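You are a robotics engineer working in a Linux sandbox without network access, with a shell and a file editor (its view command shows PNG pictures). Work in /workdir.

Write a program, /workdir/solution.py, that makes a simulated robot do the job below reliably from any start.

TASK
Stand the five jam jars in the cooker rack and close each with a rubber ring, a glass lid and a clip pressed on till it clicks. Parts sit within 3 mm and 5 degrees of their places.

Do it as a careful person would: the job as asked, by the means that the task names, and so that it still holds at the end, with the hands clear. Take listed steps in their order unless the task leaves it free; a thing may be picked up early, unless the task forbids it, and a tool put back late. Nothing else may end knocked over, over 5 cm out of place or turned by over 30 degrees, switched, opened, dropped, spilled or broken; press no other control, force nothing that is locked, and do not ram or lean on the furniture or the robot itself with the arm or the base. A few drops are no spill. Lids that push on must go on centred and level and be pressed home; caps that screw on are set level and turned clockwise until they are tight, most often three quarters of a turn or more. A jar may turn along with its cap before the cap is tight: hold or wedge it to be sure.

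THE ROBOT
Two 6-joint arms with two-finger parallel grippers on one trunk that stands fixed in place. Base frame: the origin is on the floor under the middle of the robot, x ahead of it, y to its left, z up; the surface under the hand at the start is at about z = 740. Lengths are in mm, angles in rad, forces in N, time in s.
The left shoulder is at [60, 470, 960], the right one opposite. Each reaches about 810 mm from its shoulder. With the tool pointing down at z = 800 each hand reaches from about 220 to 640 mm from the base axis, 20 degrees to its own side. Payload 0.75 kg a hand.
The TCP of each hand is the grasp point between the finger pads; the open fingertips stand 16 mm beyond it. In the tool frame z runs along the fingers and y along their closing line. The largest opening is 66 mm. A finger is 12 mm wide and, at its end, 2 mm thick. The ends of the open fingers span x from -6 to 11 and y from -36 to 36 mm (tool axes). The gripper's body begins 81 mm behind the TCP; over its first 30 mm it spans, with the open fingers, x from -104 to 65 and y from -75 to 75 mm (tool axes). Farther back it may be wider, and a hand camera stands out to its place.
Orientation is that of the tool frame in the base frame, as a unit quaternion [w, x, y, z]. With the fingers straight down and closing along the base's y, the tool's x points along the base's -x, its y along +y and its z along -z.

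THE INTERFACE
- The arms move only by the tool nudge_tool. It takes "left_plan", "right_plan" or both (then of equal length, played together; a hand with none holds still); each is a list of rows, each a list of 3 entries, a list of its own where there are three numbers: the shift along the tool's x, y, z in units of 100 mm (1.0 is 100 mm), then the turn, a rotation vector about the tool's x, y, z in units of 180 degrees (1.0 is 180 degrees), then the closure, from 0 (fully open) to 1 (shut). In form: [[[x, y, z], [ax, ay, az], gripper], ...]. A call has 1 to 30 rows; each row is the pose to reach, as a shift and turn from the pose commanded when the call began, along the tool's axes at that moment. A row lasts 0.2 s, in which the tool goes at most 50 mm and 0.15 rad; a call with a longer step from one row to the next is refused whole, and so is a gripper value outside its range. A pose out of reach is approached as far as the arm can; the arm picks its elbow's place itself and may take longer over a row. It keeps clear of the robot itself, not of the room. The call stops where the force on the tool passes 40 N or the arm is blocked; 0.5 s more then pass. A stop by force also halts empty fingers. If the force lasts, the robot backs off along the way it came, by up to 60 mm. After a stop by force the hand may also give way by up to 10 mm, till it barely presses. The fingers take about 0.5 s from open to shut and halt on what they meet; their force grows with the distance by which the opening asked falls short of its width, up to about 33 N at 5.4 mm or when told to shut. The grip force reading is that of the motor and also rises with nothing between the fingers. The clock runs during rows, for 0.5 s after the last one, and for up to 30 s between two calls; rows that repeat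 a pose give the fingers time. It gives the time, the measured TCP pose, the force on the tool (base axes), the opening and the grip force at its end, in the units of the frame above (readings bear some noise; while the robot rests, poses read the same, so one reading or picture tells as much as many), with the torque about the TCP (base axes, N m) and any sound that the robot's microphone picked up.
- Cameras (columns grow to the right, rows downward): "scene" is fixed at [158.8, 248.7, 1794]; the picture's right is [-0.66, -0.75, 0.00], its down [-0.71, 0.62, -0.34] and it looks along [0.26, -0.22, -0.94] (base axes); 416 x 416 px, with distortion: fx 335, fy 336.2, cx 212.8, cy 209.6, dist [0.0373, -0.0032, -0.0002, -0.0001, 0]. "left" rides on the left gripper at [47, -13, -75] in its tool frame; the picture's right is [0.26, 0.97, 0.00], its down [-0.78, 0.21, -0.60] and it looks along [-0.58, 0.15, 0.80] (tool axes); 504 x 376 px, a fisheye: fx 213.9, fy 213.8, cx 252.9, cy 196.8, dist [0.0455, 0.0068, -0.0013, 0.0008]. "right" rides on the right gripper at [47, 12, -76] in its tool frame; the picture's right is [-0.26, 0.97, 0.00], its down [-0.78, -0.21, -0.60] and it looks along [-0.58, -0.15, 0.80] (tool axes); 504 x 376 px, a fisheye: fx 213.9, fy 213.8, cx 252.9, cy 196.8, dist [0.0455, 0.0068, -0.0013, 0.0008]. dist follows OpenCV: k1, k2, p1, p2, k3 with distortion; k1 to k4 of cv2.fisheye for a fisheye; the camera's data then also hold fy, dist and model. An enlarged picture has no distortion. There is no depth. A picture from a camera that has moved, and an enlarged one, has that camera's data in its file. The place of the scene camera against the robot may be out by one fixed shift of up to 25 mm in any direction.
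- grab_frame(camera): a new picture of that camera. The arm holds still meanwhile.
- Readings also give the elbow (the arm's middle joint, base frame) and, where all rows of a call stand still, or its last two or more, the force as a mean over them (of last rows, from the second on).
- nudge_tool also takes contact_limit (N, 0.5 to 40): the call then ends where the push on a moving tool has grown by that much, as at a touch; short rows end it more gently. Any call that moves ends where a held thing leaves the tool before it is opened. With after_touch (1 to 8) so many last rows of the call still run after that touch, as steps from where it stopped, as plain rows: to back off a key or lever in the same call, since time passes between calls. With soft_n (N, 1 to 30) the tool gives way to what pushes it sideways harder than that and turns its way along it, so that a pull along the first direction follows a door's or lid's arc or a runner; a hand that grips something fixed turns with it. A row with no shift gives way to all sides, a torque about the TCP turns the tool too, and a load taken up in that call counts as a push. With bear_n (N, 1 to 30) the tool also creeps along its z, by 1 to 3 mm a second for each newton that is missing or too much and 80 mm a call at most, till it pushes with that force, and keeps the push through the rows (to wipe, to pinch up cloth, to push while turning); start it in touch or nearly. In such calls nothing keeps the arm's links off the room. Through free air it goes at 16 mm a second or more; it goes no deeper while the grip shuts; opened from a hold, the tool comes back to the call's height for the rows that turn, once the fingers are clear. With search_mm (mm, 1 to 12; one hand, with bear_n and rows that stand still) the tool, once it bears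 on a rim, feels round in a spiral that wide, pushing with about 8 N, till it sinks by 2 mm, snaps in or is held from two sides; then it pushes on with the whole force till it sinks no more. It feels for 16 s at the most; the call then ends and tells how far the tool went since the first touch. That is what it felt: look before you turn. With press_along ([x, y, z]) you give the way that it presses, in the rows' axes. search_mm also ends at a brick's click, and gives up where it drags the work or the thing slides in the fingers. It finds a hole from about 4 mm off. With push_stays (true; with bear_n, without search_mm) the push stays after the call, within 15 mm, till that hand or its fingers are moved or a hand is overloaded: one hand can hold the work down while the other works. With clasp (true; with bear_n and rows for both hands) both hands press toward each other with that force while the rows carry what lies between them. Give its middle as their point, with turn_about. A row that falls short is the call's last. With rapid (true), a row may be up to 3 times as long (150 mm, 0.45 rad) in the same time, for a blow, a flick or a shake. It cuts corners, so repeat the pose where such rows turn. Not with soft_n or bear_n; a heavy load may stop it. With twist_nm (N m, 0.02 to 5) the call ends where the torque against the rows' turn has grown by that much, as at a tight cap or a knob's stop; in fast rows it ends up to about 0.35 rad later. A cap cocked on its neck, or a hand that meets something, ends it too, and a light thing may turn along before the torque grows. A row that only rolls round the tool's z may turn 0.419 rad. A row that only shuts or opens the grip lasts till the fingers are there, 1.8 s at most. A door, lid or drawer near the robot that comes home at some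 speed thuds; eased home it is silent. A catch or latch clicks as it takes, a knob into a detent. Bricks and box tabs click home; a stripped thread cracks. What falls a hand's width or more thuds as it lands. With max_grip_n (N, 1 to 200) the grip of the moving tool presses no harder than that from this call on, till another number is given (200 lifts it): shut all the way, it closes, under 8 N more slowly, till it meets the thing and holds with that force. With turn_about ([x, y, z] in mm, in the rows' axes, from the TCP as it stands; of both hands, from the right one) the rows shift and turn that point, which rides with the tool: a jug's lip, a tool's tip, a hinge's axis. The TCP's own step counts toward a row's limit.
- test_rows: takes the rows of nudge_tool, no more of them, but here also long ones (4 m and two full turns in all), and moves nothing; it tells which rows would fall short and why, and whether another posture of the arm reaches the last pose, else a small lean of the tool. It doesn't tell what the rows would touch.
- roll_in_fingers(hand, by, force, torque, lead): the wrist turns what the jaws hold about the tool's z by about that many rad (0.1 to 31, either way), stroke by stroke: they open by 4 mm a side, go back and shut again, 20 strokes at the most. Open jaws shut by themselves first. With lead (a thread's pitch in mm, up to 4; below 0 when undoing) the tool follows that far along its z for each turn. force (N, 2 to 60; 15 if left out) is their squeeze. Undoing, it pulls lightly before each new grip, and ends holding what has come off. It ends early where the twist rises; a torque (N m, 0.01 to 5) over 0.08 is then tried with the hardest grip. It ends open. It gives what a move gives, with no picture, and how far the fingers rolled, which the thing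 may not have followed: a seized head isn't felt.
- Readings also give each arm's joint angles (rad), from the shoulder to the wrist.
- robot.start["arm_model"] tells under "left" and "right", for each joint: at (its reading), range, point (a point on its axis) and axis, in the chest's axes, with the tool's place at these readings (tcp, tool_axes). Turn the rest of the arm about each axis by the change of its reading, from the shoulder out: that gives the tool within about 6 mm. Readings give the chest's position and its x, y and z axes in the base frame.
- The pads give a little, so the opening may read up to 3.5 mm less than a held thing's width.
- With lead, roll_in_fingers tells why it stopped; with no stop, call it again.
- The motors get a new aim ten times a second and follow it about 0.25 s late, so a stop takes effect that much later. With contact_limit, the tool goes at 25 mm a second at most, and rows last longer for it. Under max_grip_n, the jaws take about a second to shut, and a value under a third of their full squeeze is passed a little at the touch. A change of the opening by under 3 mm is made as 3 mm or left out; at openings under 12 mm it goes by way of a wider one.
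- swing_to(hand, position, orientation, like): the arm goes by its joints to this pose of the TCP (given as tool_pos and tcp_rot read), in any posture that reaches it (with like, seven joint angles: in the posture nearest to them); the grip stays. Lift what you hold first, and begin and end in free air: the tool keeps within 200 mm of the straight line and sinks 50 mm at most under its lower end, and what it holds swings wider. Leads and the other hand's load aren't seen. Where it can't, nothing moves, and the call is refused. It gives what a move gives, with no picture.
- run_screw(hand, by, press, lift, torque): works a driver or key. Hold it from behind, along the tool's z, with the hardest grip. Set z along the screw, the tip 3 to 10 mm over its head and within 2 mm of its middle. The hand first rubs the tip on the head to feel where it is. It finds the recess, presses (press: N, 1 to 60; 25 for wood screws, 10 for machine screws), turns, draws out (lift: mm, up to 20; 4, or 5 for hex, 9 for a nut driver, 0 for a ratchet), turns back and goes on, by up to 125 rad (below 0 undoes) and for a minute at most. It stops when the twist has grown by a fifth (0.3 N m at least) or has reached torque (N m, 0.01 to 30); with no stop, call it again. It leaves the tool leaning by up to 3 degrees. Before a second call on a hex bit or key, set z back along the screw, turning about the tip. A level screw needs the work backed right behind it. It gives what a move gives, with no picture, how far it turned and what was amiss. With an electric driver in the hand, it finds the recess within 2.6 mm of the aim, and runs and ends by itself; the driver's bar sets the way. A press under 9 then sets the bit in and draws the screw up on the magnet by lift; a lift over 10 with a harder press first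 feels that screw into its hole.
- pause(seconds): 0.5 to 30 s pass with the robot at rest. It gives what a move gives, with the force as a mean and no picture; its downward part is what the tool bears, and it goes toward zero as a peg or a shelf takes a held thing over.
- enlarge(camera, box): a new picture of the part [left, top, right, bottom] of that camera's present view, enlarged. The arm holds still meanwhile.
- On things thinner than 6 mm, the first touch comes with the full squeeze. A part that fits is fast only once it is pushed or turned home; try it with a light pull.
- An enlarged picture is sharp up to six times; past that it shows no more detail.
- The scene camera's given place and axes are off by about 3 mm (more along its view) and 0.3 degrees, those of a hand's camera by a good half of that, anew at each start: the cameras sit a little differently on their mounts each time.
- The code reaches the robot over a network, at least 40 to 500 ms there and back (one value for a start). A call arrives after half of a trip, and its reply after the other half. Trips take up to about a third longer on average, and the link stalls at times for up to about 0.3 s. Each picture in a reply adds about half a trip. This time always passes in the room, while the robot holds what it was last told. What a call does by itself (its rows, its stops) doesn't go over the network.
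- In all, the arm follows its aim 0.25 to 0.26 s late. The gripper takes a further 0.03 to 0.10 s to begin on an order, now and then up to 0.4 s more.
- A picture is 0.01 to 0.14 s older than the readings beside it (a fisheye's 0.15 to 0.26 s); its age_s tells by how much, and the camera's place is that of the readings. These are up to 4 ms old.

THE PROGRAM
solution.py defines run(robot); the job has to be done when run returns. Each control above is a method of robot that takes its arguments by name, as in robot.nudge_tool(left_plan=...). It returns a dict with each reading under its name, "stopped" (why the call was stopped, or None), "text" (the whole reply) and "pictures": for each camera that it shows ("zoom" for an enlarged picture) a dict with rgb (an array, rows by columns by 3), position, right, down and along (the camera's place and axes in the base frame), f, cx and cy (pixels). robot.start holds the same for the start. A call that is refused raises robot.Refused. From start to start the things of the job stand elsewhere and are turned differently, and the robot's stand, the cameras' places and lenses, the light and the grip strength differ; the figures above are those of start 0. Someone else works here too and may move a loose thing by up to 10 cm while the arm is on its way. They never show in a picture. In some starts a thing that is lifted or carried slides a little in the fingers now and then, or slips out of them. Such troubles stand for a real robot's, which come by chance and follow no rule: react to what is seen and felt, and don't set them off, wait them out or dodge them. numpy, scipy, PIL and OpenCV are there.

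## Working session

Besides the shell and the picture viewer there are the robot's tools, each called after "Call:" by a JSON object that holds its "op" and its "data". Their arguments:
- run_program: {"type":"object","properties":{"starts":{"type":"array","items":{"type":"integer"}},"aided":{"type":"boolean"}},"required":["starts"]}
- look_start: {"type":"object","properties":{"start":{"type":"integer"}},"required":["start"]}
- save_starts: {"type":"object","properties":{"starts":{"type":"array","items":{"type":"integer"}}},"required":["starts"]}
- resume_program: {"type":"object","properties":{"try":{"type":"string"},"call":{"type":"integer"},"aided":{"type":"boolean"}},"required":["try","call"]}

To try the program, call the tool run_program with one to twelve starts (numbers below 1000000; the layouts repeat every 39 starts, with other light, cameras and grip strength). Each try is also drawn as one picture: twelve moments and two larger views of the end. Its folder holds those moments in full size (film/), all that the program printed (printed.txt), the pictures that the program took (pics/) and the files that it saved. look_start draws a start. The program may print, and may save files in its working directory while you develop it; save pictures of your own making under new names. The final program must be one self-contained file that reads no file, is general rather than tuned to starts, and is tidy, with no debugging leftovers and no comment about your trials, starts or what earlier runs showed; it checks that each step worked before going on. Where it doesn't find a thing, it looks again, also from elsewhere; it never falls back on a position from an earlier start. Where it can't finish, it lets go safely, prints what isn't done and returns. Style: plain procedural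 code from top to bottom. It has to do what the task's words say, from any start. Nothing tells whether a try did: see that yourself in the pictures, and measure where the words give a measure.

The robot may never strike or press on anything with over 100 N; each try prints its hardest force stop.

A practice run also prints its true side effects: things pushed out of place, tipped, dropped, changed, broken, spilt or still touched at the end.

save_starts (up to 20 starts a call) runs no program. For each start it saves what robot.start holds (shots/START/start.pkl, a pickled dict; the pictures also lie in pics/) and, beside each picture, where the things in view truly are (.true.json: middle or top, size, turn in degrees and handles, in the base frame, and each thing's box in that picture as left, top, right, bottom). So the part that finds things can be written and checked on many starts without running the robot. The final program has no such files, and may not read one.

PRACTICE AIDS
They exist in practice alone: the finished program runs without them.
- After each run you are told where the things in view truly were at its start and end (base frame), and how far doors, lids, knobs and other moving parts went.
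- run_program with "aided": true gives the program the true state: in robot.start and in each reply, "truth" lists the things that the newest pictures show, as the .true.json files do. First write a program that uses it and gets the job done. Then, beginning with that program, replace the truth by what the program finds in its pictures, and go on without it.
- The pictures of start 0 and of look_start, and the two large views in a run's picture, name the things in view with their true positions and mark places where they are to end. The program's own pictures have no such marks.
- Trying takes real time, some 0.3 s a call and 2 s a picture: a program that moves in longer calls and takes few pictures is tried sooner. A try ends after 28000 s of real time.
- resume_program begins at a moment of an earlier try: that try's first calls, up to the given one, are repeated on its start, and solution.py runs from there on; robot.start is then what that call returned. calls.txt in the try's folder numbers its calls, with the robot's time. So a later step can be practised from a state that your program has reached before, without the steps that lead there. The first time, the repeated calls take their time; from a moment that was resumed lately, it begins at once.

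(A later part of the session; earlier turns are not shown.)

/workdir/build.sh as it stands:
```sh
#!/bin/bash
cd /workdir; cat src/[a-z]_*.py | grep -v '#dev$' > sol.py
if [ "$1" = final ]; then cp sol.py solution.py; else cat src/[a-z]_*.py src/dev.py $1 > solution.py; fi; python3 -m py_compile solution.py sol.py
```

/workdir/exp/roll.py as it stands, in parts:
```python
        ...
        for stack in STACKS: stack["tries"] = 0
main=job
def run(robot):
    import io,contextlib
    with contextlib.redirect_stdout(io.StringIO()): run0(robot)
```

```bash
cd /workdir && cat src/c_parts.py
```

```text
# ---------------------------------------------------------------- the parts and how they look

HEIGHT = {"jar": 66.0, "ring": 2.0, "lid": 11.0, "clip": 14.0}
FLANGE = 60.0
CIRCLES = {"socket": [(27.0, 16), (28.2, 16)],
           "jar": [(22.2, 49), (28, 60), (17.4, 66), (19, 66), (20.4, 60), (28, 54.5)],
           "ring": [(28, 2), (21.2, 2)],
           "lid": [(27.9, 10), (21.4, 5), (26.8, 11), (27.9, 0)]}
JAR_CONES = [((19.8, 5.6), (22.2, 49)), ((21.7, 0), (25, 54.5)), ((28, 54.5), (28, 60)), ((19, 60), (19, 66))]
TAB_LINE = np.array([[27.1, 7, 2], [34.5, 5.5, 2], [36, 4, 2], [36, -4, 2], [34.5, -5.5, 2], [27.1, -7, 2]])
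# A clip lying on its edge: x runs from the shoulders toward the arch, y from leg to leg.
CLIP_HALF = np.array([[-26.3, 31.6], [-21.75, 27.8], [-18.3, 29.4], [0, 29.4], [0, 21.8], [12.5, 9.0]])
CLIP_LINE = np.vstack([CLIP_HALF, CLIP_HALF[::-1] * [1, -1]])
MIDDLE = {"jar": 33 * UP, "ring": UP, "lid": 5 * UP, "clip": np.array([-7.0, 0, 7])}


def clip_standing_on(a, b):
    axes = rot_y(-np.pi / 2) @ rot_z(np.pi / 2 - heading(b - a))
    return at_height(-axes @ MIDDLE["clip"], 0.2 - axes[2, :2] @ a), axes


# How a dropped part may come to rest over a point of the table: a jar on its side, a clip on any two outer corners.
UPSETS = {"jar": [(np.array([-33, 0, 21.6]), rot_y(1.457))],
          "clip": [clip_standing_on(*CLIP_LINE[[a, b]]) for a, b in ((11, 0), (0, 3), (3, 5), (5, 6))]}


def line_outline(corners, spacing):
    points, along = [], []
    for a, b in zip(corners[:-1], corners[1:]):
        length = np.linalg.norm(b - a)
        count = max(1, int(length / spacing))
        points += [a + (b - a) * (k + 1) / (count + 1) for k in range(count)]
        along += [(b - a) / length] * count
    return np.array(points), np.array(along)


def outline_of(kind, count=72):
    """Points on a part's edges, in its own frame, and the edges' directions there."""
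    if kind == "clip":
        return line_outline(np.c_[CLIP_LINE, [HEIGHT["clip"]] * len(CLIP_LINE)], 1.2)
    return joined([round_outline(height * UP, radius, count)[:2] for radius, height in CIRCLES[kind]])


def solid_outline(kind, eye):
    """As outline_of, but with a ring's tab, and with all the edges of a clip's strip that face an eye at this place."""
    points, along = outline_of(kind, 240 if kind == "ring" else 72)
    if kind == "ring":
        return joined([(points[points[:, 0] < 27], along[points[:, 0] < 27]), line_outline(TAB_LINE, 0.6)])
    if kind != "clip":
        return points, along
    across, middle = np.cross(along, UP), points - 7 * UP
    edges = [line_outline(np.array([[x, y, 0], [x, y, 14]]), 2.0) for x, y in CLIP_LINE]
    for side, level in ((-1, -1), (-1, 1), (1, -1), (1, 1)):
        shown = (side * ((eye - middle) * across).sum(1) > 0) | (level * (eye[2] - 7) > 0)
        edges.append(((middle + 0.4 * side * across + 7 * level * UP)[shown], along[shown]))
    return joined(edges)


def cone_outline(low, high, eye):
    """The edges that an eye beside it sees of a cone about the z axis between two circles, each a radius and a height."""
    edges = []
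    for (radius, height), whole in ((low, eye[2] < low[1]), (high, eye[2] > high[1])):
        points, along, outward = round_outline(height * UP, radius, 48)
        shown = whole | (((eye - points) * outward).sum(1) > 0)
        edges.append((points[shown], along[shown]))
    for side in (-1, 1):
        outward = flat(heading(eye) + side * np.arccos(min(1, low[0] / apart(eye, 0 * UP))))
        edges.append(line_outline(np.array([radius * outward + height * UP for radius, height in (low, high)]), 1.5))
    return joined(edges)


def is_upset(kind, pose):
    return kind in UPSETS and abs(pose[1][2, 2]) < 0.5


def fit_outline(view, outline, pose, spread, thin=False):
    """The pose, within about spread of the given one, at which the outline lies best on the picture's edges.

    With thin, the outline is a thin bright line. Also gives the share of the outline that was found.
    """
    image, spread = log_colours(view), np.asarray(spread, float)
    image[view["fingers"] > 0] = np.nan
    in_sight = sample(view["fingers"], project(view, placed(pose, outline[0]))[None])[0] != 1
    points, along = (part[in_sight] for part in outline)
    if len(points) < 15:
        return pose, 0.0
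    trials = np.random.default_rng(1).uniform(-1, 1, (2500, 6))
    trials[0] = 0
    total, rows = np.zeros(6), np.arange(len(points))[:, None]
    for scale in (1, 0.6, 0.35, 0.2, 0.1, 0.05, 0.025):
        pixels, normals = outline_pixels(view, placed(pose, points), along @ pose[1].T, 0 * along)
        slope = np.stack([((project(view, placed(moved(pose, 0.01 * move), points)) - pixels) * normals).sum(1) * 100
                          for move in np.diag(spread * scale)], 1)
        shifts = slope @ trials.T
        reach = int(min(abs(shifts).max(), 150)) + 8
        values = sample(image, pixels[:, None] + normals[:, None] * np.arange(-reach, reach + 0.1, 0.5)[None, :, None])
        if thin:
            side = int(round(1.6 * view["f"] / np.linalg.norm(pose[0] - view["place"]) + 2))
            grey = values.mean(2)
            strength = np.clip(grey - np.maximum(np.roll(grey, side, 1), np.roll(grey, -side, 1)), 0, None)
        else:
            strength = np.linalg.norm(np.roll(values, 2, 1) - np.roll(values, -2, 1), axis=2) / 1.7
        strength = np.nan_to_num(strength / (strength + 0.08)).astype(np.float32)
        smooth = cv2.GaussianBlur(strength, (0, 0), sigmaX=max(0.7, shifts.std() / 4), sigmaY=1e-3)
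        scores = smooth[rows, np.clip(np.round(2 * (shifts + reach)).astype(int), 0, 4 * reach)].mean(0)
        scores -= 0.004 * ((total + trials * scale) ** 2 * (spread > 0)).sum(1)
        best = trials[np.argsort(-scores)[:5]].mean(0) * scale
        pose, total = moved(pose, best * spread), total + best
    return pose, float((strength[:, 2 * reach - 1:2 * reach + 2].max(1) > 0.4).mean())


def fit_part(view, kind, pose, spread, within=LEVEL):
    """As fit_outline, for a part; the spread holds for the frame in which the part has the pose within."""
    eye = (view["place"] - pose[0]) @ pose[1]
    lying = kind == "jar" and is_upset(kind, pose)
    points, along = joined([cone_outline(*cone, eye) for cone in JAR_CONES]) if lying else solid_outline(kind, eye)
    frame, quality = fit_outline(view, (placed(within, points), along @ within[1].T), composed(pose, inverted(within)), spread)
    return composed(frame, within), quality


def edge_directions(plan):
    """For each cell, how clearly an edge runs there and which way, as a vector at twice its normal's angle."""
    gx, gy = (np.nan_to_num(cv2.Sobel(plan, cv2.CV_32F, k, 1 - k) / 8).reshape(plan.shape[:2] + (-1,)) for k in (0, 1))
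    xx, yy, xy = (cv2.GaussianBlur(g.mean(2), (0, 0), 0.8) for g in (gx * gx, gy * gy, gx * gy))
    return np.stack([xx - yy, 2 * xy]) / (xx + yy + 0.035 ** 2)


def outline_match(directions, points, along, grain):
    """How well the edges agree with the outline, for each place of its origin."""
    middle = int(44 / grain)
    kernels = np.zeros((2, 2 * middle + 1, 2 * middle + 1), np.float32)
    cells = tuple(np.round(points[:, :2].T / grain).astype(int) + middle)
    np.add.at(kernels[0], cells, along[:, 1] ** 2 - along[:, 0] ** 2)
    np.add.at(kernels[1], cells, -2 * along[:, 0] * along[:, 1])
    return sum(cv2.filter2D(d, -1, k, borderType=cv2.BORDER_CONSTANT) for d, k in zip(directions, kernels)) / len(points)


def colours_at(view, points):
    """The colours at those of the points that are in sight; black if most are hidden."""
    image = log_colours({"rgb": view.get("plain", view["rgb"])})
    colours = sample(np.where(view["fingers"][..., None] > 0, np.nan, image), project(view, points)[None])[0]
    in_sight = np.isfinite(colours[:, 0])
    return colours[in_sight] if in_sight.mean() > 0.4 else np.zeros((1, 3))


def rubber_share(view, pose):
    return is_rubber(colours_at(view, placed(pose, circle(2 * UP, 24.6)))).mean()


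def has_colour(view, kind, pose):
    """Whether jam is red, rubber orange and a lid pale green where this part would be; glare turns them white."""
    if kind == "jar":
        colours = colours_at(view, placed(pose, np.vstack([circle(49 * UP, r) for r in (10, 15, 20)])))
        return is_jam(colours).mean() > 0.15 and np.mean(is_jam(colours) | (colours.mean(1) > 4.9)) > 0.8
    if kind == "ring":
        return rubber_share(view, pose) > 0.6
    if kind == "lid":
        colours = colours_at(view, placed(pose, np.vstack([circle(10 * UP, r) for r in (8, 16, 23)])))
        red, green, blue = np.median(colours, 0)
        if pose[0][2] > PLATE + 30:
            return red - green < 0.1
        around = colours_at(view, placed(pose, circle(5 * UP, 37)))
        glaring = np.percentile(colours, 10) > 5.4 and is_table(around).mean() > 0.7
        stands_out = green > np.percentile(around[:, 1], 30) + 0.25 or is_sunk(pose[0])
        return glaring or (-0.21 < red - green < -0.03 and green - blue < 0.15 and stands_out)
    return True


def tab_turned(view, pose):
    """A ring's pose, turned so that its x axis points along the tab, or None if no tab shows."""
    outward = circle(0 * UP, 1, 180)
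    ring, *beyond = sample(log_colours(view), project(view, placed(pose, [2 * UP + r * outward for r in (25, 30.5, 32, 33.5)])))
    unlike = np.mean(beyond, 0) - ring
    alike = np.nan_to_num(np.clip(1 - np.linalg.norm(unlike - 0.5 * unlike.mean(1, keepdims=True), axis=1) / 0.25, 0, 1))
    left, tab, right = (np.mean([np.roll(alike, k + side) for k in range(-3, 4)], 0) for side in (-11, 0, 11))
    fit = tab - np.maximum(left, right)
    pose, quality = fit_outline(view, line_outline(TAB_LINE, 0.6), (pose[0], pose[1] @ rot_z(heading(outward[fit.argmax()]))), [0, 0, 0, 0, 0, 0.08])
    return pose if quality > 0.5 and fit.max() > 0.2 else None


def spot(view, kind, near, within, most=4):
    """Parts of a kind that rest at about near's height within this distance: (quality, pose), the best first."""
    grain, found = 1.3, []
    grid = plan_grid(near, within + 36, grain)
    pixel_size = np.linalg.norm(near - view["place"]) / view["f"]
    points, along = outline_of(kind)
    if kind == "clip":
        grey = log_colours(view, 0.6).mean(2)
        ridges = cv2.morphologyEx(grey, cv2.MORPH_TOPHAT, np.ones((int(1.2 / pixel_size) * 2 + 3,) * 2))
        plan = sample(cv2.GaussianBlur(ridges, (0, 0), 0.7 / pixel_size), project(view, grid + HEIGHT[kind] * UP))
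        directions, yaws = edge_directions(plan), np.radians(np.arange(0, 360, 6))
        scores = np.array([outline_match(directions, points @ rot_z(yaw).T, along @ rot_z(yaw).T, grain) for yaw in yaws])
    else:
        image, yaws = log_colours(view, max(0.8, 0.5 / pixel_size)), [0.0]
        scores = np.mean([outline_match(edge_directions(sample(image, project(view, grid + points[k, 2] * UP))),
                                        points[k:k + 72], along[k:k + 72], grain) for k in (0, 72)], 0)[None]
    best = scores.max(0) * (np.linalg.norm(grid - near, axis=2) < within)
    peaks = np.argwhere((best == cv2.dilate(best, np.ones((13, 13)))) & (best > 0.22))
    for cell in map(tuple, peaks[np.argsort(-best[tuple(peaks.T)])][:3 * most]):
        pose = grid[cell], rot_z(yaws[scores[(slice(None),) + cell].argmax()])
        if len(found) < most and has_colour(view, kind, pose) and all(apart(pose[0], other[0]) > 30 for _, other in found):
            pose, quality = fit_outline(view, (points, along), pose, [2.5, 2.5, 0, 0, 0, 0.09 * (kind == "clip")], kind == "clip")
            if quality > 0.5:
                found.append((quality, pose))
    return sorted(found, key=lambda entry: -entry[0])


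def orange_in(view):
    """Where a picture shows rubber that belongs to none of the known rings."""
    orange = np.float32(is_rubber(log_colours(view)))
    for pose in known("ring"):
        for line in [circle(UP, radius) for radius in (21, 25, 29)] + [TAB_LINE]:
            cv2.polylines(orange, [project(view, placed(pose, line)).clip(-9999, 9999).astype(np.int32)], True, 0,
                          int(6 * view["f"] / np.linalg.norm(pose[0] - view["place"])) + 1)
    return cv2.GaussianBlur(orange, (0, 0), 1.0)


def ring_by_colour(views, near, within):
    """The rough pose of a ring that lies or leans any way about here, and how well it covers the rubber in the pictures."""
    masks, rng = [orange_in(view) for view in views], np.random.default_rng(2)

    def orange(points):
        return np.mean([np.nan_to_num(sample(mask, project(view, points))) for mask, view in zip(masks, views)], 0)

    def cover(tries, step):
        axes = undone(Rotation.from_rotvec(tries[:, 3:]).as_matrix())
        on, off = (orange(tries[:, None, :3] + np.vstack([circle(UP, 21.2 + s, 20), circle(UP, 28 - s, 21)]) @ axes) for s in (step, -step))
        return (on - off).mean(1) - 0.02 * np.maximum(apart(tries, near) - within, 0)

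    points = near + rng.uniform(-1, 1, (600, 600, 3)) * [within + 25, within + 25, 50]
    points = points[(orange(points) > 0.6) & (points[..., 2] > TABLE - 5)]
    if len(points) < 10:
        return None, 0.0
    tilts = rot_z(rng.uniform(0, 2 * np.pi, 20000))[:, :, 0] * 1.5 * rng.uniform(0, 1, (20000, 1)) ** 1.5
    tries = np.c_[rng.choice(points, 20000) - Rotation.from_rotvec(tilts).apply(rng.choice(circle(UP, 24.6), 20000)), tilts]
    for step in (3.4, 3.4, 3.4, 2.7, 2, 1.5, 1.2, 1, 0.8):
        best = tries[np.argsort(-cover(tries, step))[:60]]
        across = rng.normal(0, 0.5, (3000, 1)) * (rng.choice(best, 3000) - rng.choice(best, 3000))
        tries = np.vstack([best, np.repeat(best, 50, 0) + across + step * rng.normal(0, [0.3, 0.3, 0.5, 0.02, 0.02, 0], (3000, 6))])
    return (best[0, :3], turn(best[0, 3:])), cover(best[:1], 3)[0]


def locate_ring(views, near):
    """The pose of a ring within a finger's length of a pose, or None. A tilt looks much like its mirror image, so both are tried."""
    rough, cover = ring_by_colour(views, near[0], 25)
    if cover < 0.3:
        return None
    fits = []
    for view in views:
        ray = (view["place"] - rough[0]) / np.linalg.norm(view["place"] - rough[0])
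        mirrored = 2 * (rough[1][:, 2] @ ray) * ray - rough[1][:, 2]
        for place, normal in ((rough[0], rough[1][:, 2]), (rough[0], mirrored), (rough[0], UP), (near[0], UP)):
            start = place, rot_z(heading(normal)) @ rot_y(np.arctan(apart(normal, 0 * UP) / normal[2]))
            pose = fit_outline(view, outline_of("ring"), start, [3, 3, 3] + [0.1 * (normal is not UP)] * 2 + [0])[0]
            quality = np.mean([fit_outline(other, outline_of("ring"), pose, [1, 1, 1, 0, 0, 0])[1] for other in views])
            fits.append((quality + 0.05 * (normal is UP) + 0.1 * (pose[1][:, 2] @ near[1][:, 2] - 1), pose))
    quality, pose = max(fits, key=lambda fit: fit[0])
    note(views[0], "sight", "ring", pose, quality, (near[0], rot_z(heading(pose[1][:, 0])))); say("   cover", cover, "tilt", np.degrees(np.arccos(pose[1][2, 2])))  #dev
    if quality < 0.5 or is_known(views[0], "ring", pose, 7):
        return None
    pose = pose[0], pose[1] @ rot_z(heading(near[1][:, 0] @ pose[1]))
    return next(filter(None, (tab_turned(view, pose) for view in views)), pose)


def blobs(view, kind, centre, within):
    """The middles of patches of jam or, for a clip that shows its broad side, of narrow patches on the table; the clearest first."""
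    grid = plan_grid(at_height(centre, TABLE + 24), within + 40, 2.0)
    colours = sample(log_colours(view), project(view, grid))
    mask = np.float32(is_jam(colours)) if kind == "jar" else cv2.morphologyEx(np.float32(~is_table(colours)), cv2.MORPH_TOPHAT, np.ones((13, 13)))
    density = cv2.GaussianBlur(mask, (0, 0), 7)
    peaks = (density == cv2.dilate(density, np.ones((21, 21)))) & (density > 0.12) & (apart(grid, centre) < within)
    return grid[peaks][np.argsort(-density[peaks])]


def fit_upset(view, kind, near):
    """The pose and quality of the best fit of a part that has fallen over about here, on the table or across the rack's sockets."""
    pose, quality = fit_part(view, kind, near, [4, 4, 4, 0.1, 0.1, 0])
    fits = [(pose, (quality + 0.05) * is_upset(kind, near))]
    for place in blobs(view, kind, placed(near, MIDDLE[kind]), 45)[:2]:
        ground = at_height(place, SOCKET_TOP - 3 if apart(place, RACK["centre"]) < PLATE_RADIUS else TABLE)
        rough = [(*fit_part(view, kind, composed((ground, rot_z(yaw)), upset), [14, 14, 0, 0, 0, 0.2], upset), upset)
                 for upset in UPSETS[kind] for yaw in np.radians(np.arange(0, 360, 20))]
        for pose, _, upset in sorted(rough, key=lambda fit: -fit[1])[:6]:
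            tilted, quality = fit_part(view, kind, pose, [6, 6, 10, 0, 0.3, 0.1], upset)
            fits += [fit_part(view, kind, pose, [3, 3, 2, 0, 0.03, 0.05], upset), (tilted, quality - 0.05)]
    return max(fits, key=lambda fit: fit[1])


def fit_upright(view, kind, near):
    """The pose and quality of the best fit of a part about here; it counts as level unless a tilt fits clearly better."""
    starts = [(near[0], rot_z(heading(near[1][:, 0])))] + [pose for _, pose in spot(view, kind, near[0], 22, 1)]
    pose, quality = max((fit_part(view, kind, start, [2.5, 2.5, 2, 0, 0, 0.05 * (kind == "clip")]) for start in starts), key=lambda fit: fit[1])
    for start in (pose, near) if near[1][2, 2] < 0.999 else (pose,):
        tilted, better = fit_part(view, kind, start, [4, 4, 4, 0.2, 0.2, 0])
        if better > quality + 0.1:
            pose, quality = tilted, better
    return pose, quality * has_colour(view, kind, pose)


def locate(view, kind, near):
    """The pose of a part that lies about here, or None."""
    if kind == "ring":
        return locate_ring([view], near)
    if kind == "lid" and is_sunk(near[0]):
        view = vivid(view)
    pose, quality = fit_upright(view, kind, near if near[1][2, 2] > 0.87 else (at_height(placed(near, MIDDLE[kind]), TABLE), np.eye(3)))
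    if kind in UPSETS and quality < 0.72:
        upset, better = fit_upset(view, kind, near)
        note(view, "upset", kind, upset, better, near)  #dev
        if better > max(quality + 0.1, 0.66 if kind == "clip" else 0.6):
            return upset
    note(view, "sight", kind, pose, quality, (near[0], near[1] if kind == "clip" else np.eye(3)))  #dev
    if quality < (0.72 if kind == "clip" else 0.55) or is_known(view, kind, pose):
        return None
    return pose if kind == "clip" else (pose[0], pose[1] @ rot_z(heading(near[1][:, 0] @ pose[1])))
```

```bash
cd /workdir && python3 - <<'E'
s=open('exp/roll.py').read()
s=s.replace("main=job\ndef run(robot):","main=job\nrun0=run\ndef run(robot):")
open('exp/roll.py','w').write(s)
E
cat exp/roll.py; ./build.sh exp/roll.py; cat st2.sh; cat lm.sh
```

```text
# test of the rolled tab holds: they are made the cheapest, and the job stops after the rings
for k,h in enumerate(HOLDS['ring']):
    if 20<h['gap']<32: h['cost']=ONE_TURN-(3 if h['gap']>28 else 4.2)
def fill_rack(robot):
    for _ in range(2):
        while unfinished := [stack for stack in STACKS if stack["done"] < 2 and stack["tries"] < MOST_TRIES]:
            work_on(robot, min(unfinished, key=precedence))
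        for stack in STACKS: stack["tries"] = 0
main=job
run0=run
def run(robot):
    import io,contextlib
    with contextlib.redirect_stdout(io.StringIO()): run0(robot)
#!/bin/bash
for d in runs/$1_start*; do echo -n "== ${d:5} "; grep -E "REGRIP|DIG|INJECT|NOT GRIP|STOP|NO MOVE|down False|Error|DONE|BOARD|GONE" $d/out.txt | sed 's/REGRIP.*/RG/; s/DIG \([a-z]*\).*/DIG-\1/; s/NOT GRIPPED.*/NG/; s/INJECT \([a-z]*\).*/I/; s/STOP.*held thing.*/SLIP/; s/STOP.*force.*/FORCE/; s/down False.*/DF/; s/NO MOVE \([a-z]*\).*/NM-\1/; s/^\[\([0-9]*\)\] /\1:/' | tr '\n' ' ' | cut -c1-700; echo; done
#!/bin/bash
# lm.sh 040_start165 from to : compact log
awk -v a=$2 -v b=$3 '{n=substr($1,2)+0} n>=a && n<=b' runs/$1/out.txt | grep -vE "rack seen|  cover|under |^\[[0-9]*\] +held|TEXT" | sed -E 's/ +/ /g; s/\[ /[/g; s/DIG (.*) \{.place.: array\((.*)\), .done.: ([0-9]).*/DIG \1 stack \2 done \3/' | cut -c1-${4:-125}
```

Call:
{"op": "run_program", "data": {"starts": [62,321,59,60,315,324]}}

```text
start 62: the program ran to its end; ended at 1729 s after 1203 calls; force stops 0; side effects: none; picture: runs/050_start62/film.png
truly, at the start (base frame, mm): cooker rack middle [486.0, 139.0, 761.0], turned 0.0 degrees; jam jar middle [370.0, 453.0, 773.0], turned 76.0 degrees; rubber ring middle [648.0, -71.0, 761.0], turned -74.0 degrees; glass lid middle [462.0, -23.0, 745.0], turned -89.0 degrees; jam jar middle [379.0, 344.0, 773.0], turned -37.0 degrees; rubber ring middle [642.0, -153.0, 761.0], turned -129.0 degrees; glass lid middle [474.0, -156.0, 745.0], turned -88.0 degrees; jam jar middle [622.0, 344.0, 773.0], turned 19.0 degrees; rubber ring middle [635.0, -241.0, 761.0], turned -89.0 degrees; glass lid middle [457.0, -277.0, 745.0], turned -61.0 degrees; jam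 jar middle [622.0, 452.0, 773.0], turned 112.0 degrees; rubber ring middle [567.0, -109.0, 761.0], turned -54.0 degrees; glass lid middle [376.0, -83.0, 745.0], turned -93.0 degrees; jam jar middle [492.0, 563.0, 773.0], turned 147.0 degrees; rubber ring middle [560.0, -191.0, 761.0], turned -109.0 degrees; glass lid middle [397.0, -181.0, 745.0], turned -97.0 degrees
truly, at the end (base frame, mm): cooker rack middle [486.0, 139.0, 761.0], turned 0.0 degrees; jam jar middle [413.0, 162.0, 781.0], turned -133.0 degrees; rubber ring middle [403.0, -5.0, 747.0], turned 112.0 degrees; glass lid middle [463.0, -23.0, 745.0], turned -89.0 degrees; jam jar middle [488.0, 213.0, 781.0], turned -120.0 degrees; rubber ring middle [660.0, -148.0, 759.0], turned -164.0 degrees; glass lid middle [474.0, -156.0, 745.0], turned -88.0 degrees; jam jar middle [559.0, 162.0, 781.0], turned -26.0 degrees; rubber ring middle [346.0, -295.0, 741.0], turned -20.0 degrees; glass lid middle [457.0, -277.0, 745.0], turned -61.0 degrees; jam jar middle [532.0, 77.0, 781.0], turned 82.0 degrees; rubber ring middle [419.0, -4.0, 748.0], turned -77.0 degrees; glass lid middle [376.0, -83.0, 745.0], turned -93.0 degrees; jam jar middle [444.0, 78.0, 781.0], turned 14.0 degrees; rubber ring middle [486.0, 204.0, 813.0], turned -8.0 degrees; glass lid middle [397.0, -181.0, 745.0], turned -97.0 degrees

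start 321: the program ran to its end; ended at 1888 s after 1201 calls; force stops 0; side effects: none; picture: runs/050_start321/film.png
truly, at the start (base frame, mm): cooker rack middle [473.0, 123.0, 761.0], turned -89.0 degrees; jam jar middle [298.0, 482.0, 773.0], turned -42.0 degrees; rubber ring middle [605.0, -88.0, 761.0], turned -72.0 degrees; glass lid middle [306.0, 86.0, 745.0], turned -27.0 degrees; jam jar middle [600.0, 374.0, 773.0], turned -87.0 degrees; rubber ring middle [603.0, -170.0, 761.0], turned -127.0 degrees; glass lid middle [404.0, -85.0, 745.0], turned 95.0 degrees; jam jar middle [361.0, 392.0, 773.0], turned 18.0 degrees; rubber ring middle [599.0, -258.0, 761.0], turned -87.0 degrees; glass lid middle [429.0, -268.0, 745.0], turned -102.0 degrees; jam jar middle [408.0, 484.0, 773.0], turned 131.0 degrees; rubber ring middle [526.0, -129.0, 761.0], turned -52.0 degrees; glass lid middle [316.0, -66.0, 745.0], turned 3.0 degrees; jam jar middle [442.0, 326.0, 773.0], turned -88.0 degrees; rubber ring middle [522.0, -211.0, 761.0], turned -107.0 degrees; glass lid middle [338.0, -284.0, 745.0], turned 93.0 degrees
truly, at the end (base frame, mm): cooker rack middle [473.0, 123.0, 761.0], turned -89.0 degrees; jam jar middle [411.0, 169.0, 781.0], turned -60.0 degrees; rubber ring middle [632.0, -78.0, 760.0], turned -97.0 degrees; glass lid middle [306.0, 86.0, 745.0], turned -27.0 degrees; jam jar middle [498.0, 48.0, 781.0], turned -177.0 degrees; rubber ring middle [656.0, -137.0, 756.0], turned -113.0 degrees; glass lid middle [404.0, -85.0, 745.0], turned 95.0 degrees; jam jar middle [410.0, 75.0, 781.0], turned -119.0 degrees; rubber ring middle [409.0, 72.0, 809.0], turned -15.0 degrees; glass lid middle [429.0, -268.0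, 745.0], turned -102.0 degrees; jam jar middle [498.0, 195.0, 781.0], turned -4.0 degrees; rubber ring middle [547.0, -135.0, 760.0], turned -28.0 degrees; glass lid middle [316.0, -66.0, 745.0], turned 3.0 degrees; jam jar middle [550.0, 123.0, 781.0], turned -104.0 degrees; rubber ring middle [539.0, -200.0, 760.0], turned -113.0 degrees; glass lid middle [338.0, -284.0, 745.0], turned 93.0 degrees

start 59: the program ran to its end; ended at 1815 s after 1201 calls; force stops 0; side effects: jam ring is still touched; picture: runs/050_start59/film.png
truly, at the start (base frame, mm): cooker rack middle [470.0, 70.0, 761.0], turned -90.0 degrees; jam jar middle [459.0, 450.0, 773.0], turned -177.0 degrees; rubber ring middle [611.0, -164.0, 761.0], turned -69.0 degrees; glass lid middle [286.0, -92.0, 745.0], turned -145.0 degrees; jam jar middle [617.0, 531.0, 773.0], turned -9.0 degrees; rubber ring middle [613.0, -247.0, 761.0], turned -124.0 degrees; glass lid middle [413.0, -248.0, 745.0], turned -94.0 degrees; jam jar middle [324.0, 426.0, 773.0], turned -57.0 degrees; rubber ring middle [614.0, -335.0, 761.0], turned -84.0 degrees; glass lid middle [428.0, -329.0, 745.0], turned 7.0 degrees; jam jar middle [494.0, 355.0, 773.0], turned -175.0 degrees; rubber ring middle [533.0, -210.0, 761.0], turned -49.0 degrees; glass lid middle [403.0, -106.0, 745.0], turned 20.0 degrees; jam jar middle [688.0, 344.0, 773.0], turned -118.0 degrees; rubber ring middle [534.0, -292.0, 761.0], turned -104.0 degrees; glass lid middle [310.0, -310.0, 745.0], turned 8.0 degrees
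truly, at the end (base frame, mm): cooker rack middle [467.0, 69.0, 761.0], turned -88.0 degrees; jam jar middle [490.0, 141.0, 781.0], turned -130.0 degrees; rubber ring middle [309.0, 2.0, 762.0], turned 176.0 degrees; glass lid middle [286.0, -92.0, 745.0], turned -145.0 degrees; jam jar middle [544.0, 70.0, 781.0], turned -67.0 degrees; rubber ring middle [453.0, 201.0, 762.0], turned 160.0 degrees; glass lid middle [413.0, -248.0, 745.0], turned -94.0 degrees; jam jar middle [405.0, 110.0, 781.0], turned 21.0 degrees; rubber ring middle [597.0, -318.0, 759.0], turned -90.0 degrees; glass lid middle [428.0, -329.0, 745.0], turned 7.0 degrees; jam jar middle [408.0, 24.0, 781.0], turned -165.0 degrees; rubber ring middle [540.0, -208.0, 759.0], turned -14.0 degrees; glass lid middle [403.0, -106.0, 745.0], turned 19.0 degrees; jam jar middle [492.0, -3.0, 781.0], turned -162.0 degrees; rubber ring middle [531.0, -264.0, 761.0], turned -106.0 degrees; glass lid middle [310.0, -310.0, 745.0], turned 8.0 degrees

start 60: the program ran to its end; ended at 1687 s after 1202 calls; force stops 0; side effects: none; picture: runs/050_start60/film.png
truly, at the start (base frame, mm): cooker rack middle [501.0, 133.0, 761.0], turned -103.0 degrees; jam jar middle [568.0, 584.0, 773.0], turned 82.0 degrees; rubber ring middle [585.0, -113.0, 761.0], turned -73.0 degrees; glass lid middle [277.0, 235.0, 745.0], turned 89.0 degrees; jam jar middle [594.0, 345.0, 773.0], turned -103.0 degrees; rubber ring middle [581.0, -195.0, 761.0], turned -128.0 degrees; glass lid middle [718.0, -245.0, 745.0], turned 121.0 degrees; jam jar middle [698.0, 387.0, 773.0], turned -33.0 degrees; rubber ring middle [576.0, -283.0, 761.0], turned -88.0 degrees; glass lid middle [393.0, -243.0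, 745.0], turned 57.0 degrees; jam jar middle [331.0, 352.0, 773.0], turned 33.0 degrees; rubber ring middle [504.0, -153.0, 761.0], turned -53.0 degrees; glass lid middle [310.0, 51.0, 745.0], turned -167.0 degrees; jam jar middle [456.0, 376.0, 773.0], turned -99.0 degrees; rubber ring middle [500.0, -235.0, 761.0], turned -108.0 degrees; glass lid middle [400.0, -148.0, 745.0], turned 147.0 degrees
truly, at the end (base frame, mm): cooker rack middle [502.0, 133.0, 761.0], turned -103.0 degrees; jam jar middle [510.0, 57.0, 781.0], turned 67.0 degrees; rubber ring middle [612.0, -163.0, 759.0], turned -108.0 degrees; glass lid middle [277.0, 235.0, 745.0], turned 89.0 degrees; jam jar middle [576.0, 114.0, 781.0], turned -118.0 degrees; rubber ring middle [620.0, -220.0, 760.0], turned -168.0 degrees; glass lid middle [718.0, -245.0, 745.0], turned 121.0 degrees; jam jar middle [453.0, 191.0, 781.0], turned -88.0 degrees; rubber ring middle [600.0, -302.0, 759.0], turned -133.0 degrees; glass lid middle [393.0, -243.0, 745.0], turned 57.0 degrees; jam jar middle [433.0, 103.0, 781.0], turned 86.0 degrees; rubber ring middle [529.0, -189.0, 760.0], turned -53.0 degrees; glass lid middle [310.0, 51.0, 745.0], turned -167.0 degrees; jam jar middle [542.0, 198.0, 781.0], turned -69.0 degrees; rubber ring middle [443.0, 103.0, 813.0], turned 121.0 degrees; glass lid middle [400.0, -148.0, 745.0], turned 147.0 degrees

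start 315: the program ran to its end; ended at 1838 s after 1201 calls; force stops 0; side effects: jam ring is still touched; picture: runs/050_start315/film.png
truly, at the start (base frame, mm): cooker rack middle [556.0, 98.0, 761.0], turned -106.0 degrees; jam jar middle [786.0, 409.0, 773.0], turned -129.0 degrees; rubber ring middle [643.0, -162.0, 761.0], turned -70.0 degrees; glass lid middle [463.0, -112.0, 745.0], turned -94.0 degrees; jam jar middle [626.0, 313.0, 773.0], turned -119.0 degrees; rubber ring middle [644.0, -244.0, 761.0], turned -125.0 degrees; glass lid middle [445.0, -209.0, 745.0], turned -86.0 degrees; jam jar middle [517.0, 352.0, 773.0], turned -72.0 degrees; rubber ring middle [644.0, -333.0, 761.0], turned -85.0 degrees; glass lid middle [381.0, -349.0, 745.0], turned -156.0 degrees; jam jar middle [655.0, 420.0, 773.0], turned 164.0 degrees; rubber ring middle [565.0, -206.0, 761.0], turned -50.0 degrees; glass lid middle [361.0, 1.0, 745.0], turned -152.0 degrees; jam jar middle [325.0, 260.0, 773.0], turned 141.0 degrees; rubber ring middle [565.0, -289.0, 761.0], turned -105.0 degrees; glass lid middle [364.0, -161.0, 745.0], turned 100.0 degrees
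truly, at the end (base frame, mm): cooker rack middle [557.0, 98.0, 761.0], turned -106.0 degrees; jam jar middle [510.0, 155.0, 781.0], turned 179.0 degrees; rubber ring middle [654.0, -201.0, 761.0], turned -66.0 degrees; glass lid middle [463.0, -112.0, 745.0], turned -94.0 degrees; jam jar middle [562.0, 22.0, 781.0], turned -163.0 degrees; rubber ring middle [652.0, -272.0, 760.0], turned -146.0 degrees; glass lid middle [445.0, -209.0, 745.0], turned -86.0 degrees; jam jar middle [628.0, 76.0, 781.0], turned -178.0 degrees; rubber ring middle [597.0, -186.0, 749.0], turned 2.0 degrees; glass lid middle [381.0, -349.0, 745.0], turned -156.0 degrees; jam jar middle [601.0, 160.0, 781.0], turned 123.0 degrees; rubber ring middle [553.0, 106.0, 749.0], turned 42.0 degrees; glass lid middle [361.0, 1.0, 745.0], turned -152.0 degrees; jam jar middle [485.0, 73.0, 781.0], turned 76.0 degrees; rubber ring middle [553.0, -329.0, 756.0], turned -89.0 degrees; glass lid middle [364.0, -161.0, 745.0], turned 100.0 degrees

start 324: the program ran to its end; ended at 1676 s after 1202 calls; force stops 0; side effects: none; picture: runs/050_start324/film.png
truly, at the start (base frame, mm): cooker rack middle [541.0, 15.0, 761.0], turned -91.0 degrees; jam jar middle [764.0, 299.0, 773.0], turned -91.0 degrees; rubber ring middle [648.0, -197.0, 761.0], turned -66.0 degrees; glass lid middle [370.0, -82.0, 745.0], turned -116.0 degrees; jam jar middle [674.0, 291.0, 773.0], turned 18.0 degrees; rubber ring middle [654.0, -279.0, 761.0], turned -121.0 degrees; glass lid middle [475.0, -245.0, 745.0], turned -95.0 degrees; jam jar middle [366.0, 97.0, 773.0], turned 150.0 degrees; rubber ring middle [659.0, -367.0, 761.0], turned -81.0 degrees; glass lid middle [467.0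, -331.0, 745.0], turned 4.0 degrees; jam jar middle [565.0, 344.0, 773.0], turned -41.0 degrees; rubber ring middle [573.0, -246.0, 761.0], turned -46.0 degrees; glass lid middle [385.0, -197.0, 745.0], turned -4.0 degrees; jam jar middle [425.0, 390.0, 773.0], turned -155.0 degrees; rubber ring middle [577.0, -328.0, 761.0], turned -101.0 degrees; glass lid middle [368.0, -306.0, 745.0], turned -23.0 degrees
truly, at the end (base frame, mm): cooker rack middle [541.0, 15.0, 761.0], turned -91.0 degrees; jam jar middle [480.0, 61.0, 781.0], turned -90.0 degrees; rubber ring middle [329.0, -85.0, 747.0], turned -132.0 degrees; glass lid middle [371.0, -82.0, 745.0], turned -116.0 degrees; jam jar middle [480.0, -30.0, 781.0], turned 4.0 degrees; rubber ring middle [703.0, -219.0, 759.0], turned -162.0 degrees; glass lid middle [475.0, -245.0, 745.0], turned -95.0 degrees; jam jar middle [564.0, -57.0, 781.0], turned 119.0 degrees; rubber ring middle [663.0, -39.0, 746.0], turned 143.0 degrees; glass lid middle [467.0, -331.0, 745.0], turned 4.0 degrees; jam jar middle [567.0, 86.0, 781.0], turned -56.0 degrees; rubber ring middle [598.0, -210.0, 752.0], turned 24.0 degrees; glass lid middle [385.0, -197.0, 745.0], turned -4.0 degrees; jam jar middle [618.0, 12.0, 781.0], turned -79.0 degrees; rubber ring middle [594.0, -314.0, 748.0], turned -59.0 degrees; glass lid middle [368.0, -306.0, 745.0], turned -23.0 degrees
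```

```bash
cd /workdir && ./st2.sh 050 | cut -c1-400; grep -n "MOVE ring" runs/050_start62/out.txt | head -3; ./lm.sh 050_start62 290 460 150
```

```text
== 050_start315 294:NG 312:BOARD MOVED 390:NG 436:SLIP 477:NG 540:NG 556:DIG-ring 788:NG 814:NG 871:NG 917:BOARD MOVED 1051:NG 1074:NG 1171:NG     if NCALL[0]>CAP[0]: raise RuntimeError('cap') RuntimeError: cap 1201:DONE [1, 1, 1, 1, 1] 

== 050_start321 281:NG 311:SLIP 312:NG 330:BOARD MOVED 405:NG 427:SLIP 427:NG 458:NG 476:BOARD MOVED 564:NG 619:NG 650:NG 672:NG 754:NG 772:NG 788:NG 807:NG 833:NG 861:SLIP 861:NG 888:NG 915:NG 943:NG 969:NG 995:NG 1047:NG 1065:NG 1120:NG 1146:NG 1196:SLIP 1196:DF     if NCALL[0]>CAP[0]: raise RuntimeError('cap') RuntimeError: cap 1201:DONE [1, 1, 1, 1, 1] 

== 050_start324 345:NG 378:NG 396:BOARD MOVED 472:NG 490:BOARD MOVED 566:NG 584:BOARD MOVED 660:NG 678:BOARD MOVED 809:NG 843:NG 874:SLIP 972:SLIP 1002:NG 1025:NG 1080:SLIP 1122:NG 1155:NG 1184:NG     if NCALL[0]>CAP[0]: raise RuntimeError('cap') RuntimeError: cap 1201:DONE [1, 1, 1, 1, 1] 

== 050_start59 292:NG 333:SLIP 351:BOARD MOVED 538:SLIP 538:NG 623:SLIP 623:NG 657:NG 701:DF 732:SLIP 733:NG 854:NG 913:SLIP 913:NG 997:NG 1086:DIG-ring 1133:NG     if NCALL[0]>CAP[0]: raise RuntimeError('cap') RuntimeError: cap 1201:DONE [1, 1, 1, 1, 1] 

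== 050_start60 256:SLIP 277:SLIP 389:SLIP 390:NG 408:BOARD MOVED 485:NG 516:NG 534:BOARD MOVED 634:NG 652:BOARD MOVED 728:NG 746:BOARD MOVED 847:NG 922:SLIP 1015:NG 1031:NG 1049:SLIP 1049:NG 1191:SLIP     if NCALL[0]>CAP[0]: raise RuntimeError('cap') RuntimeError: cap 1201:DONE [1, 1, 1, 1, 1] 

== 050_start62 285:SLIP 285:NG 320:NG 338:BOARD MOVED 445:NG 474:NG 504:NG 537:NG 555:BOARD MOVED 693:NG 713:NG 832:NG 908:NG 935:NG 991:SLIP 1016:NG 1071:SLIP 1097:SLIP 1097:NG 1142:NG 1199:SLIP     if NCALL[0]>CAP[0]: raise RuntimeError('cap') RuntimeError: cap 1201:DONE [1, 1, 1, 1, 1] 

45:[271] MOVE ring right 13 27 -4.0 [ 620.4 -240.7  760. ] -> [437.1  85.5 808. ] seat
56:[303] MOVE ring right 13 27 -3.55 [ 557.9 -103.7  760. ] -> [437.1  85.5 808. ] seat
68:[403] MOVE ring right 21 29 -2.95 [ 567.1 -104.2  760. ] -> [437.1  85.5 808. ] seat
[292] stray 0.94 [627.2 -231.4 760.7]
[298] sight ring 0.97 [-0.2 -0. -1.3] deg [0. 0. 0.]
[303] MOVE ring right 13 27 -3.55 [557.9 -103.7 760. ] -> [437.1 85.5 808. ] seat
[309] sight ring 1.02 [4.8 0.9 0.6] deg [0. 0. 0.]
[319] gentle 8.0
[320] grip ring 8.0 miss [1.7 3.4 3.5] F [-5.5 -4.8 2.9] 14.26
[320] NOT GRIPPED [1.7 3.4 3.5] F [-5.5 -4.8 2.9]
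[327] stray 0.96 [566.2 -104.2 762.3]
[333] sight ring 1.02 [0.4 -0.2 -1.8] deg [0. 0. 0.]
[338] BOARD MOVED
[403] missing [0, 0, 0, 0] {'centre': array([484.2, 145.1, 748. ]), 'yaw': np.float64(-0.03490658503988664)}
[403] MOVE ring right 21 29 -2.95 [567.1 -104.2 760. ] -> [437.1 85.5 808. ] seat
[407] sight ring 1.03 [-0.8 0.5 0.7] deg [0. 0. 0.]
[415] gentle 12.8
[416] grip ring 12.0 miss [0.3 0.2 -0.8] F [-3. -2.9 1.8] 13.02
[427] down True miss [1.2 0.4 4. ] F [0.2 0.2 3.5] 12.0
[431] sight ring 1.02 [1.5 2.7 0.1] deg [0. 0. 0.]
[431] MOVE ring left 13 27 -4.17 [437.9 88.3 808.1] -> [488.8 221.3 808. ] seat
[438] sight ring 1.03 [-0. -0.3 0.4] deg [0. 0. 0.]
[444] gentle 2.0
[445] grip ring 0.8 miss [-1.7 -3.2 0.1] F [0. -0.7 2.7] 11.44
[445] NOT GRIPPED [-1.7 -3.2 0.1] F [0. -0.7 2.7]
[452] stray 0.95 [439.7 82.9 808. ]
[458] sight ring 1.02 [-0.2 -0.3 -1.4] deg [0. 0. 0.]
```

```bash
cd /workdir && for d in runs/050_start*; do echo "== $d"; grep -E "MOVE ring|gentle|grip ring|NOT GRIP|down |STOP" $d/out.txt | awk '/MOVE ring/{f=1} f' | sed -E 's/ +/ /g; s/\[ /[/g' | python3 -c "
import sys,re
cur=''
n=0
for l in sys.stdin:
    l=l.strip()
    if 'MOVE' in l:
        if cur: print(cur); n+=1
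        if n>=9: cur='';break
        t=l.split(); cur=' '.join(t[0:1]+t[3:6])+' z'+l.split(']')[1].split()[-1]
    elif 'gentle' in l: cur+=' | g '+l.split()[-1]
    elif 'grip ring' in l: cur+=' | '+l.split('ring')[1].split('F')[0]
    elif 'NOT' in l: cur+=' NG'
    elif 'down' in l: cur+=' | '+l.split(' ',1)[1].split(' F ')[0]
    else: cur+=' STOP'
print(cur)
"; done
```

```text
== runs/050_start315
[280] right 13 27 z760. | g 0.8 |  0.8 miss [-0. 1.8 -0.5]  NG
[377] right 13 27 z760. | g 7.4 |  7.4 miss [0.8 0.3 0.6]  NG
[408] right 13 27 z759.5
[420] right 21 29 z762.2 | g 13.0 |  12.2 miss [0.8 -0.5 0.1]  STOP
[452] right 13 27 z756.5
[464] right 13 27 z760. | g 10.2 |  1.3 miss [2.7 3.5 3.7]  NG
[495] right 21 29 z760. | g 13.1 |  12.2 miss [3.1 0.3 0.9]  | down True miss [0.5 -0.9 2.5]
[526] left 13 27 z808.3 | g 0.0 |  0.0 miss [-2. -4.5 0. ]  NG | g 55.7 | g 55.7 | down True miss [0.7 -0.3 2.8]
[643] right 21 29 z760.

== runs/050_start321
[267] right 13 27 z760. | g 0.0 |  0.0 miss [0.1 0.3 -1. ]  NG
[299] right 13 27 z760. STOP | g 3.2 |  0.0 miss [1.8 1.5 1.4]  NG
[395] right 13 27 z760. NG
[414] right 13 27 z760. | g 12.0 STOP |  0.0 miss [-0.4 1.2 -0.3]  NG
[445] right 13 27 z760. | g 0.0 |  0.0 miss [0.4 0.2 0.8]  NG
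[541] right 21 29 z760.
[551] right 21 29 z760. | g 0.0 |  0.0 miss [0.9 0.9 -0.1]  NG
[582] right 13 27 z760.
[594] right 20 17 z775.2

== runs/050_start324
[330] right 13 27 z760. | g 5.8 |  4.3 miss [4. 0.7 5.3]  NG
[363] right 13 27 z760. | g 6.1 |  6.1 miss [3.2 1. 2.9]  NG
[461] right 13 27 z760. | g 12.5 |  1.4 miss [1.1 2.4 0.9]  NG
[555] right 13 27 z760. | g 1.2 |  1.2 miss [0.5 -2.4 -2.1]  NG
[649] right 13 27 z760. | g 11.9 |  0.9 miss [-0.3 -1.2 -0.4]  NG
[743] right 13 27 z750.5
[753] right 13 27 z760.
[765] right 21 29 z760. | g 12.8 |  12.2 miss [0.7 -0.1 -0.7]  | down True miss [1.7 1.8 4.6]
[795] left 13 27 z808.4 | g 12.2 |  3.5 miss [-3.5 -4.5 0.3]  NG

== runs/050_start59
[276] right 13 27 z760. | g 0.3 |  0.3 miss [2.1 -0.2 1.2]  NG
[310] right 13 27 z760. | g 8.2 |  8.2 miss [2. 1.5 2.2]  STOP
[416] right 13 27 z760.
[426] right 13 27 z760. | g 11.9 |  10.9 miss [0.6 1.3 -0.3] 
[458] right 13 27 z760.
[470] right 13 27 z760.
[482] right 32 32 z760.
[494] right 43 32 z761.1 | g 12.2 |  11.6 miss [-1. -0.5 -3.9]  | down True miss [-1. 0.7 0.9]
[522] left 13 27 z811.4 | g 11.9 STOP |  0.0 miss [-0.6 -0.3 -2.1]  NG

== runs/050_start60
[374] right 13 27 z760. STOP | g 0.0 |  0.0 miss [0.7 1.4 0.1]  NG
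[473] right 13 27 z760. | g 0.0 |  0.0 miss [-0.9 0.7 -2.3]  NG
[503] right 21 29 z760. | g 0.0 |  0.0 miss [1. -0.3 0.7]  NG
[599] right 13 27 z760.
[609] right 13 27 z760.
[621] right 13 27 z760. | g 0.7 |  0.7 miss [-0.5 1. -2.2]  NG
[717] right 13 27 z760. | g 12.5 |  0.7 miss [2.2 1.6 1.7]  NG
[811] right 13 27 z760.
[821] right 21 29 z760.

== runs/050_start62
[271] right 13 27 z760. | g 7.6 STOP |  0.0 miss [2.4 0.9 2.5]  NG
[303] right 13 27 z760. | g 8.0 |  8.0 miss [1.7 3.4 3.5]  NG
[403] right 21 29 z760. | g 12.8 |  12.0 miss [0.3 0.2 -0.8]  | down True miss [1.2 0.4 4. ]
[431] left 13 27 z808.1 | g 2.0 |  0.8 miss [-1.7 -3.2 0.1]  NG
[461] left 13 27 z806.7 | g 0.8 |  0.8 miss [-1.1 -2.7 -0.9]  NG
[490] right 13 27 z760. | g 0.0 |  0.0 miss [2.6 2.4 1.7]  NG
[522] right 13 27 z760. | g 9.6 |  1.6 miss [0.3 2.4 -0.2]  NG
[639] right 13 27 z760.
[649] right 43 32 z760. | g 12.4 |  11.6 miss [-0.9 -0.2 -0.4]  | down True miss [-1.1 -0.2 -1.8]
```

```bash
cd /workdir && cat t85.py; echo ------; cat t83.py; echo -----; cat t80.py; ls runs | tail -60 | tr '\n' ' '
```

```text
from t80 import *
from t14 import state
def rolled(lean,roll,sweep=0,gap=24):
    axes=turn([np.radians(roll),0,0])@aim(np.pi,np.radians(lean))
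    corner=np.array([-1.35,0,16])@axes.T
    return new_hold(composed((0*UP,rot_z(np.radians(sweep))),(np.array([TAB_HOLD,0,-3])-corner,axes)),gap,(8,15.5),ONE_TURN)
state('runs/046_start23',-1)
LE=(0,8,14,20,26,32,43,53)
for place,hd in (((641,-150),134),((631,-153),139),((600,-100),125)):
  print(place,hd)
  for sweep in (0,15,20,25):
    out=[]
    for r in (0,10,15,20,25,30):
        holds=[rolled(l,s*r,sweep) for l in LE for s in (-1,1)]
        ds=np.arange(-100,200,5.)
        fr=(np.array([*place,760])+np.outer(ds,[1,0,0]),np.repeat(rot_z(np.radians(hd))[None],len(ds),0))
        c=np.array([reach_cost('right',tool_for(fr,x)) for x in holds])
        ok=np.isfinite(c.min(0)); k=np.flatnonzero(ok).max() if ok.any() else 0
        b=c[:,k].argmin(); out.append(f"roll{r}:{ds[k]:.0f}({LE[b//2]})")
    print('  sweep',sweep,*out)
------
from t80 import *
from t14 import state
def rolled(lean,roll,gap=24):
    axes=turn([np.radians(roll),0,0])@aim(np.pi,np.radians(lean))
    corner=np.array([-1.35,0,16])@axes.T
    return new_hold((np.array([TAB_HOLD,0,-3.5])-corner,axes),gap,(8,15.5),ONE_TURN)
sets={'now':HOLDS['ring'][:9]}
for r in (10,20,30): sets[r]=[rolled(l,s*r) for l in (8,20,32,43,53) for s in (-1,1)]
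for run in sys.argv[1:]:
  state("runs/"+run,-1)
  for p in PARTS:
    if p['kind']!='ring': continue
    out=[]
    for name,holds in sets.items():
        ds=np.arange(-40,200,5.)
        fr=(p['pose'][0]+np.outer(ds,[1,0,0]),np.repeat(p['pose'][1][None],len(ds),0))
        c=np.array([[reach_cost(h,tool_for(fr,x)) for h in SIDE] for x in holds]).min(1)
        ok=np.isfinite(c.min(0)); k=np.flatnonzero(ok).max() if ok.any() else 0
        b=c[:,k].argmin(); out.append(f"{name}:{ds[k]:.0f}({(8,20,32,43,53)[b//2] if name!='now' else b})")
    print(run,p['pose'][0].round(),round(np.degrees(heading(p['pose'][1][:,0]))),*out)
-----
import pickle,sys,glob
from sol import *
import sol
np.set_printoptions(precision=1,suppress=True,linewidth=200)
def load(run):
    a,r,p,st,m,n=pickle.load(open(glob.glob(f'runs/{run}/end_*.pkl')[0],'rb')); ARM.update(a); RACK.update(r); PARTS[:]=p; STACKS[:]=st; MAP.update(m)
if __name__=='__main__':
  load(sys.argv[1])
  print(np.array(MAP['stands']))
  for part in PARTS:
    if part['kind']!=sys.argv[2]: continue
    print(part['pose'][0],part['pose'][1][:,0].round(2),part['pose'][1][:,2].round(2),part['seated'])
    holds=HOLDS[part['kind']]; pose=part['pose']; cyl=obstacles(middle_of(part))
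    frames=turned_round(raised(pose, np.clip(ground_under(pose[0]) - pose[0][2], 0, 5)))
    pc=pick_costs(part,cyl)
    for k,h in enumerate(holds):
        ps=tool_for(frames,h); room=clearance(ps,hand_points(h['gap']),cyl)-2; rc=np.min([reach_cost(x,ps) for x in SIDE],0)+h['cost']
        ok=np.isfinite(rc)
        print(k,h['gap'],round(np.degrees(np.arcsin(-h['pose'][1][2,0]))),'reachable',ok.sum(),'best room',room[ok].max() if ok.any() else None,'pick',pc[:,k].min())
040_start164 040_start165 041_start166 041_start167 041_start168 041_start169 041_start170 041_start171 042_start234 042_start235 042_start236 042_start237 042_start238 042_start239 042_start240 042_start241 042_start242 042_start243 043_start241 044_start158 044_start159 044_start168 044_start169 044_start172 044_start173 044_start174 044_start175 045_start276 045_start278 045_start281 045_start284 045_start285 045_start286 045_start288 045_start289 045_start290 045_start291 046_start20 046_start21 046_start22 046_start23 046_start24 046_start25 046_start26 046_start27 046_start28 047_start23 048_start23 049_start315 049_start321 049_start324 049_start59 049_start60 049_start62 050_start315 050_start321 050_start324 050_start59 050_start60 050_start62 
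```

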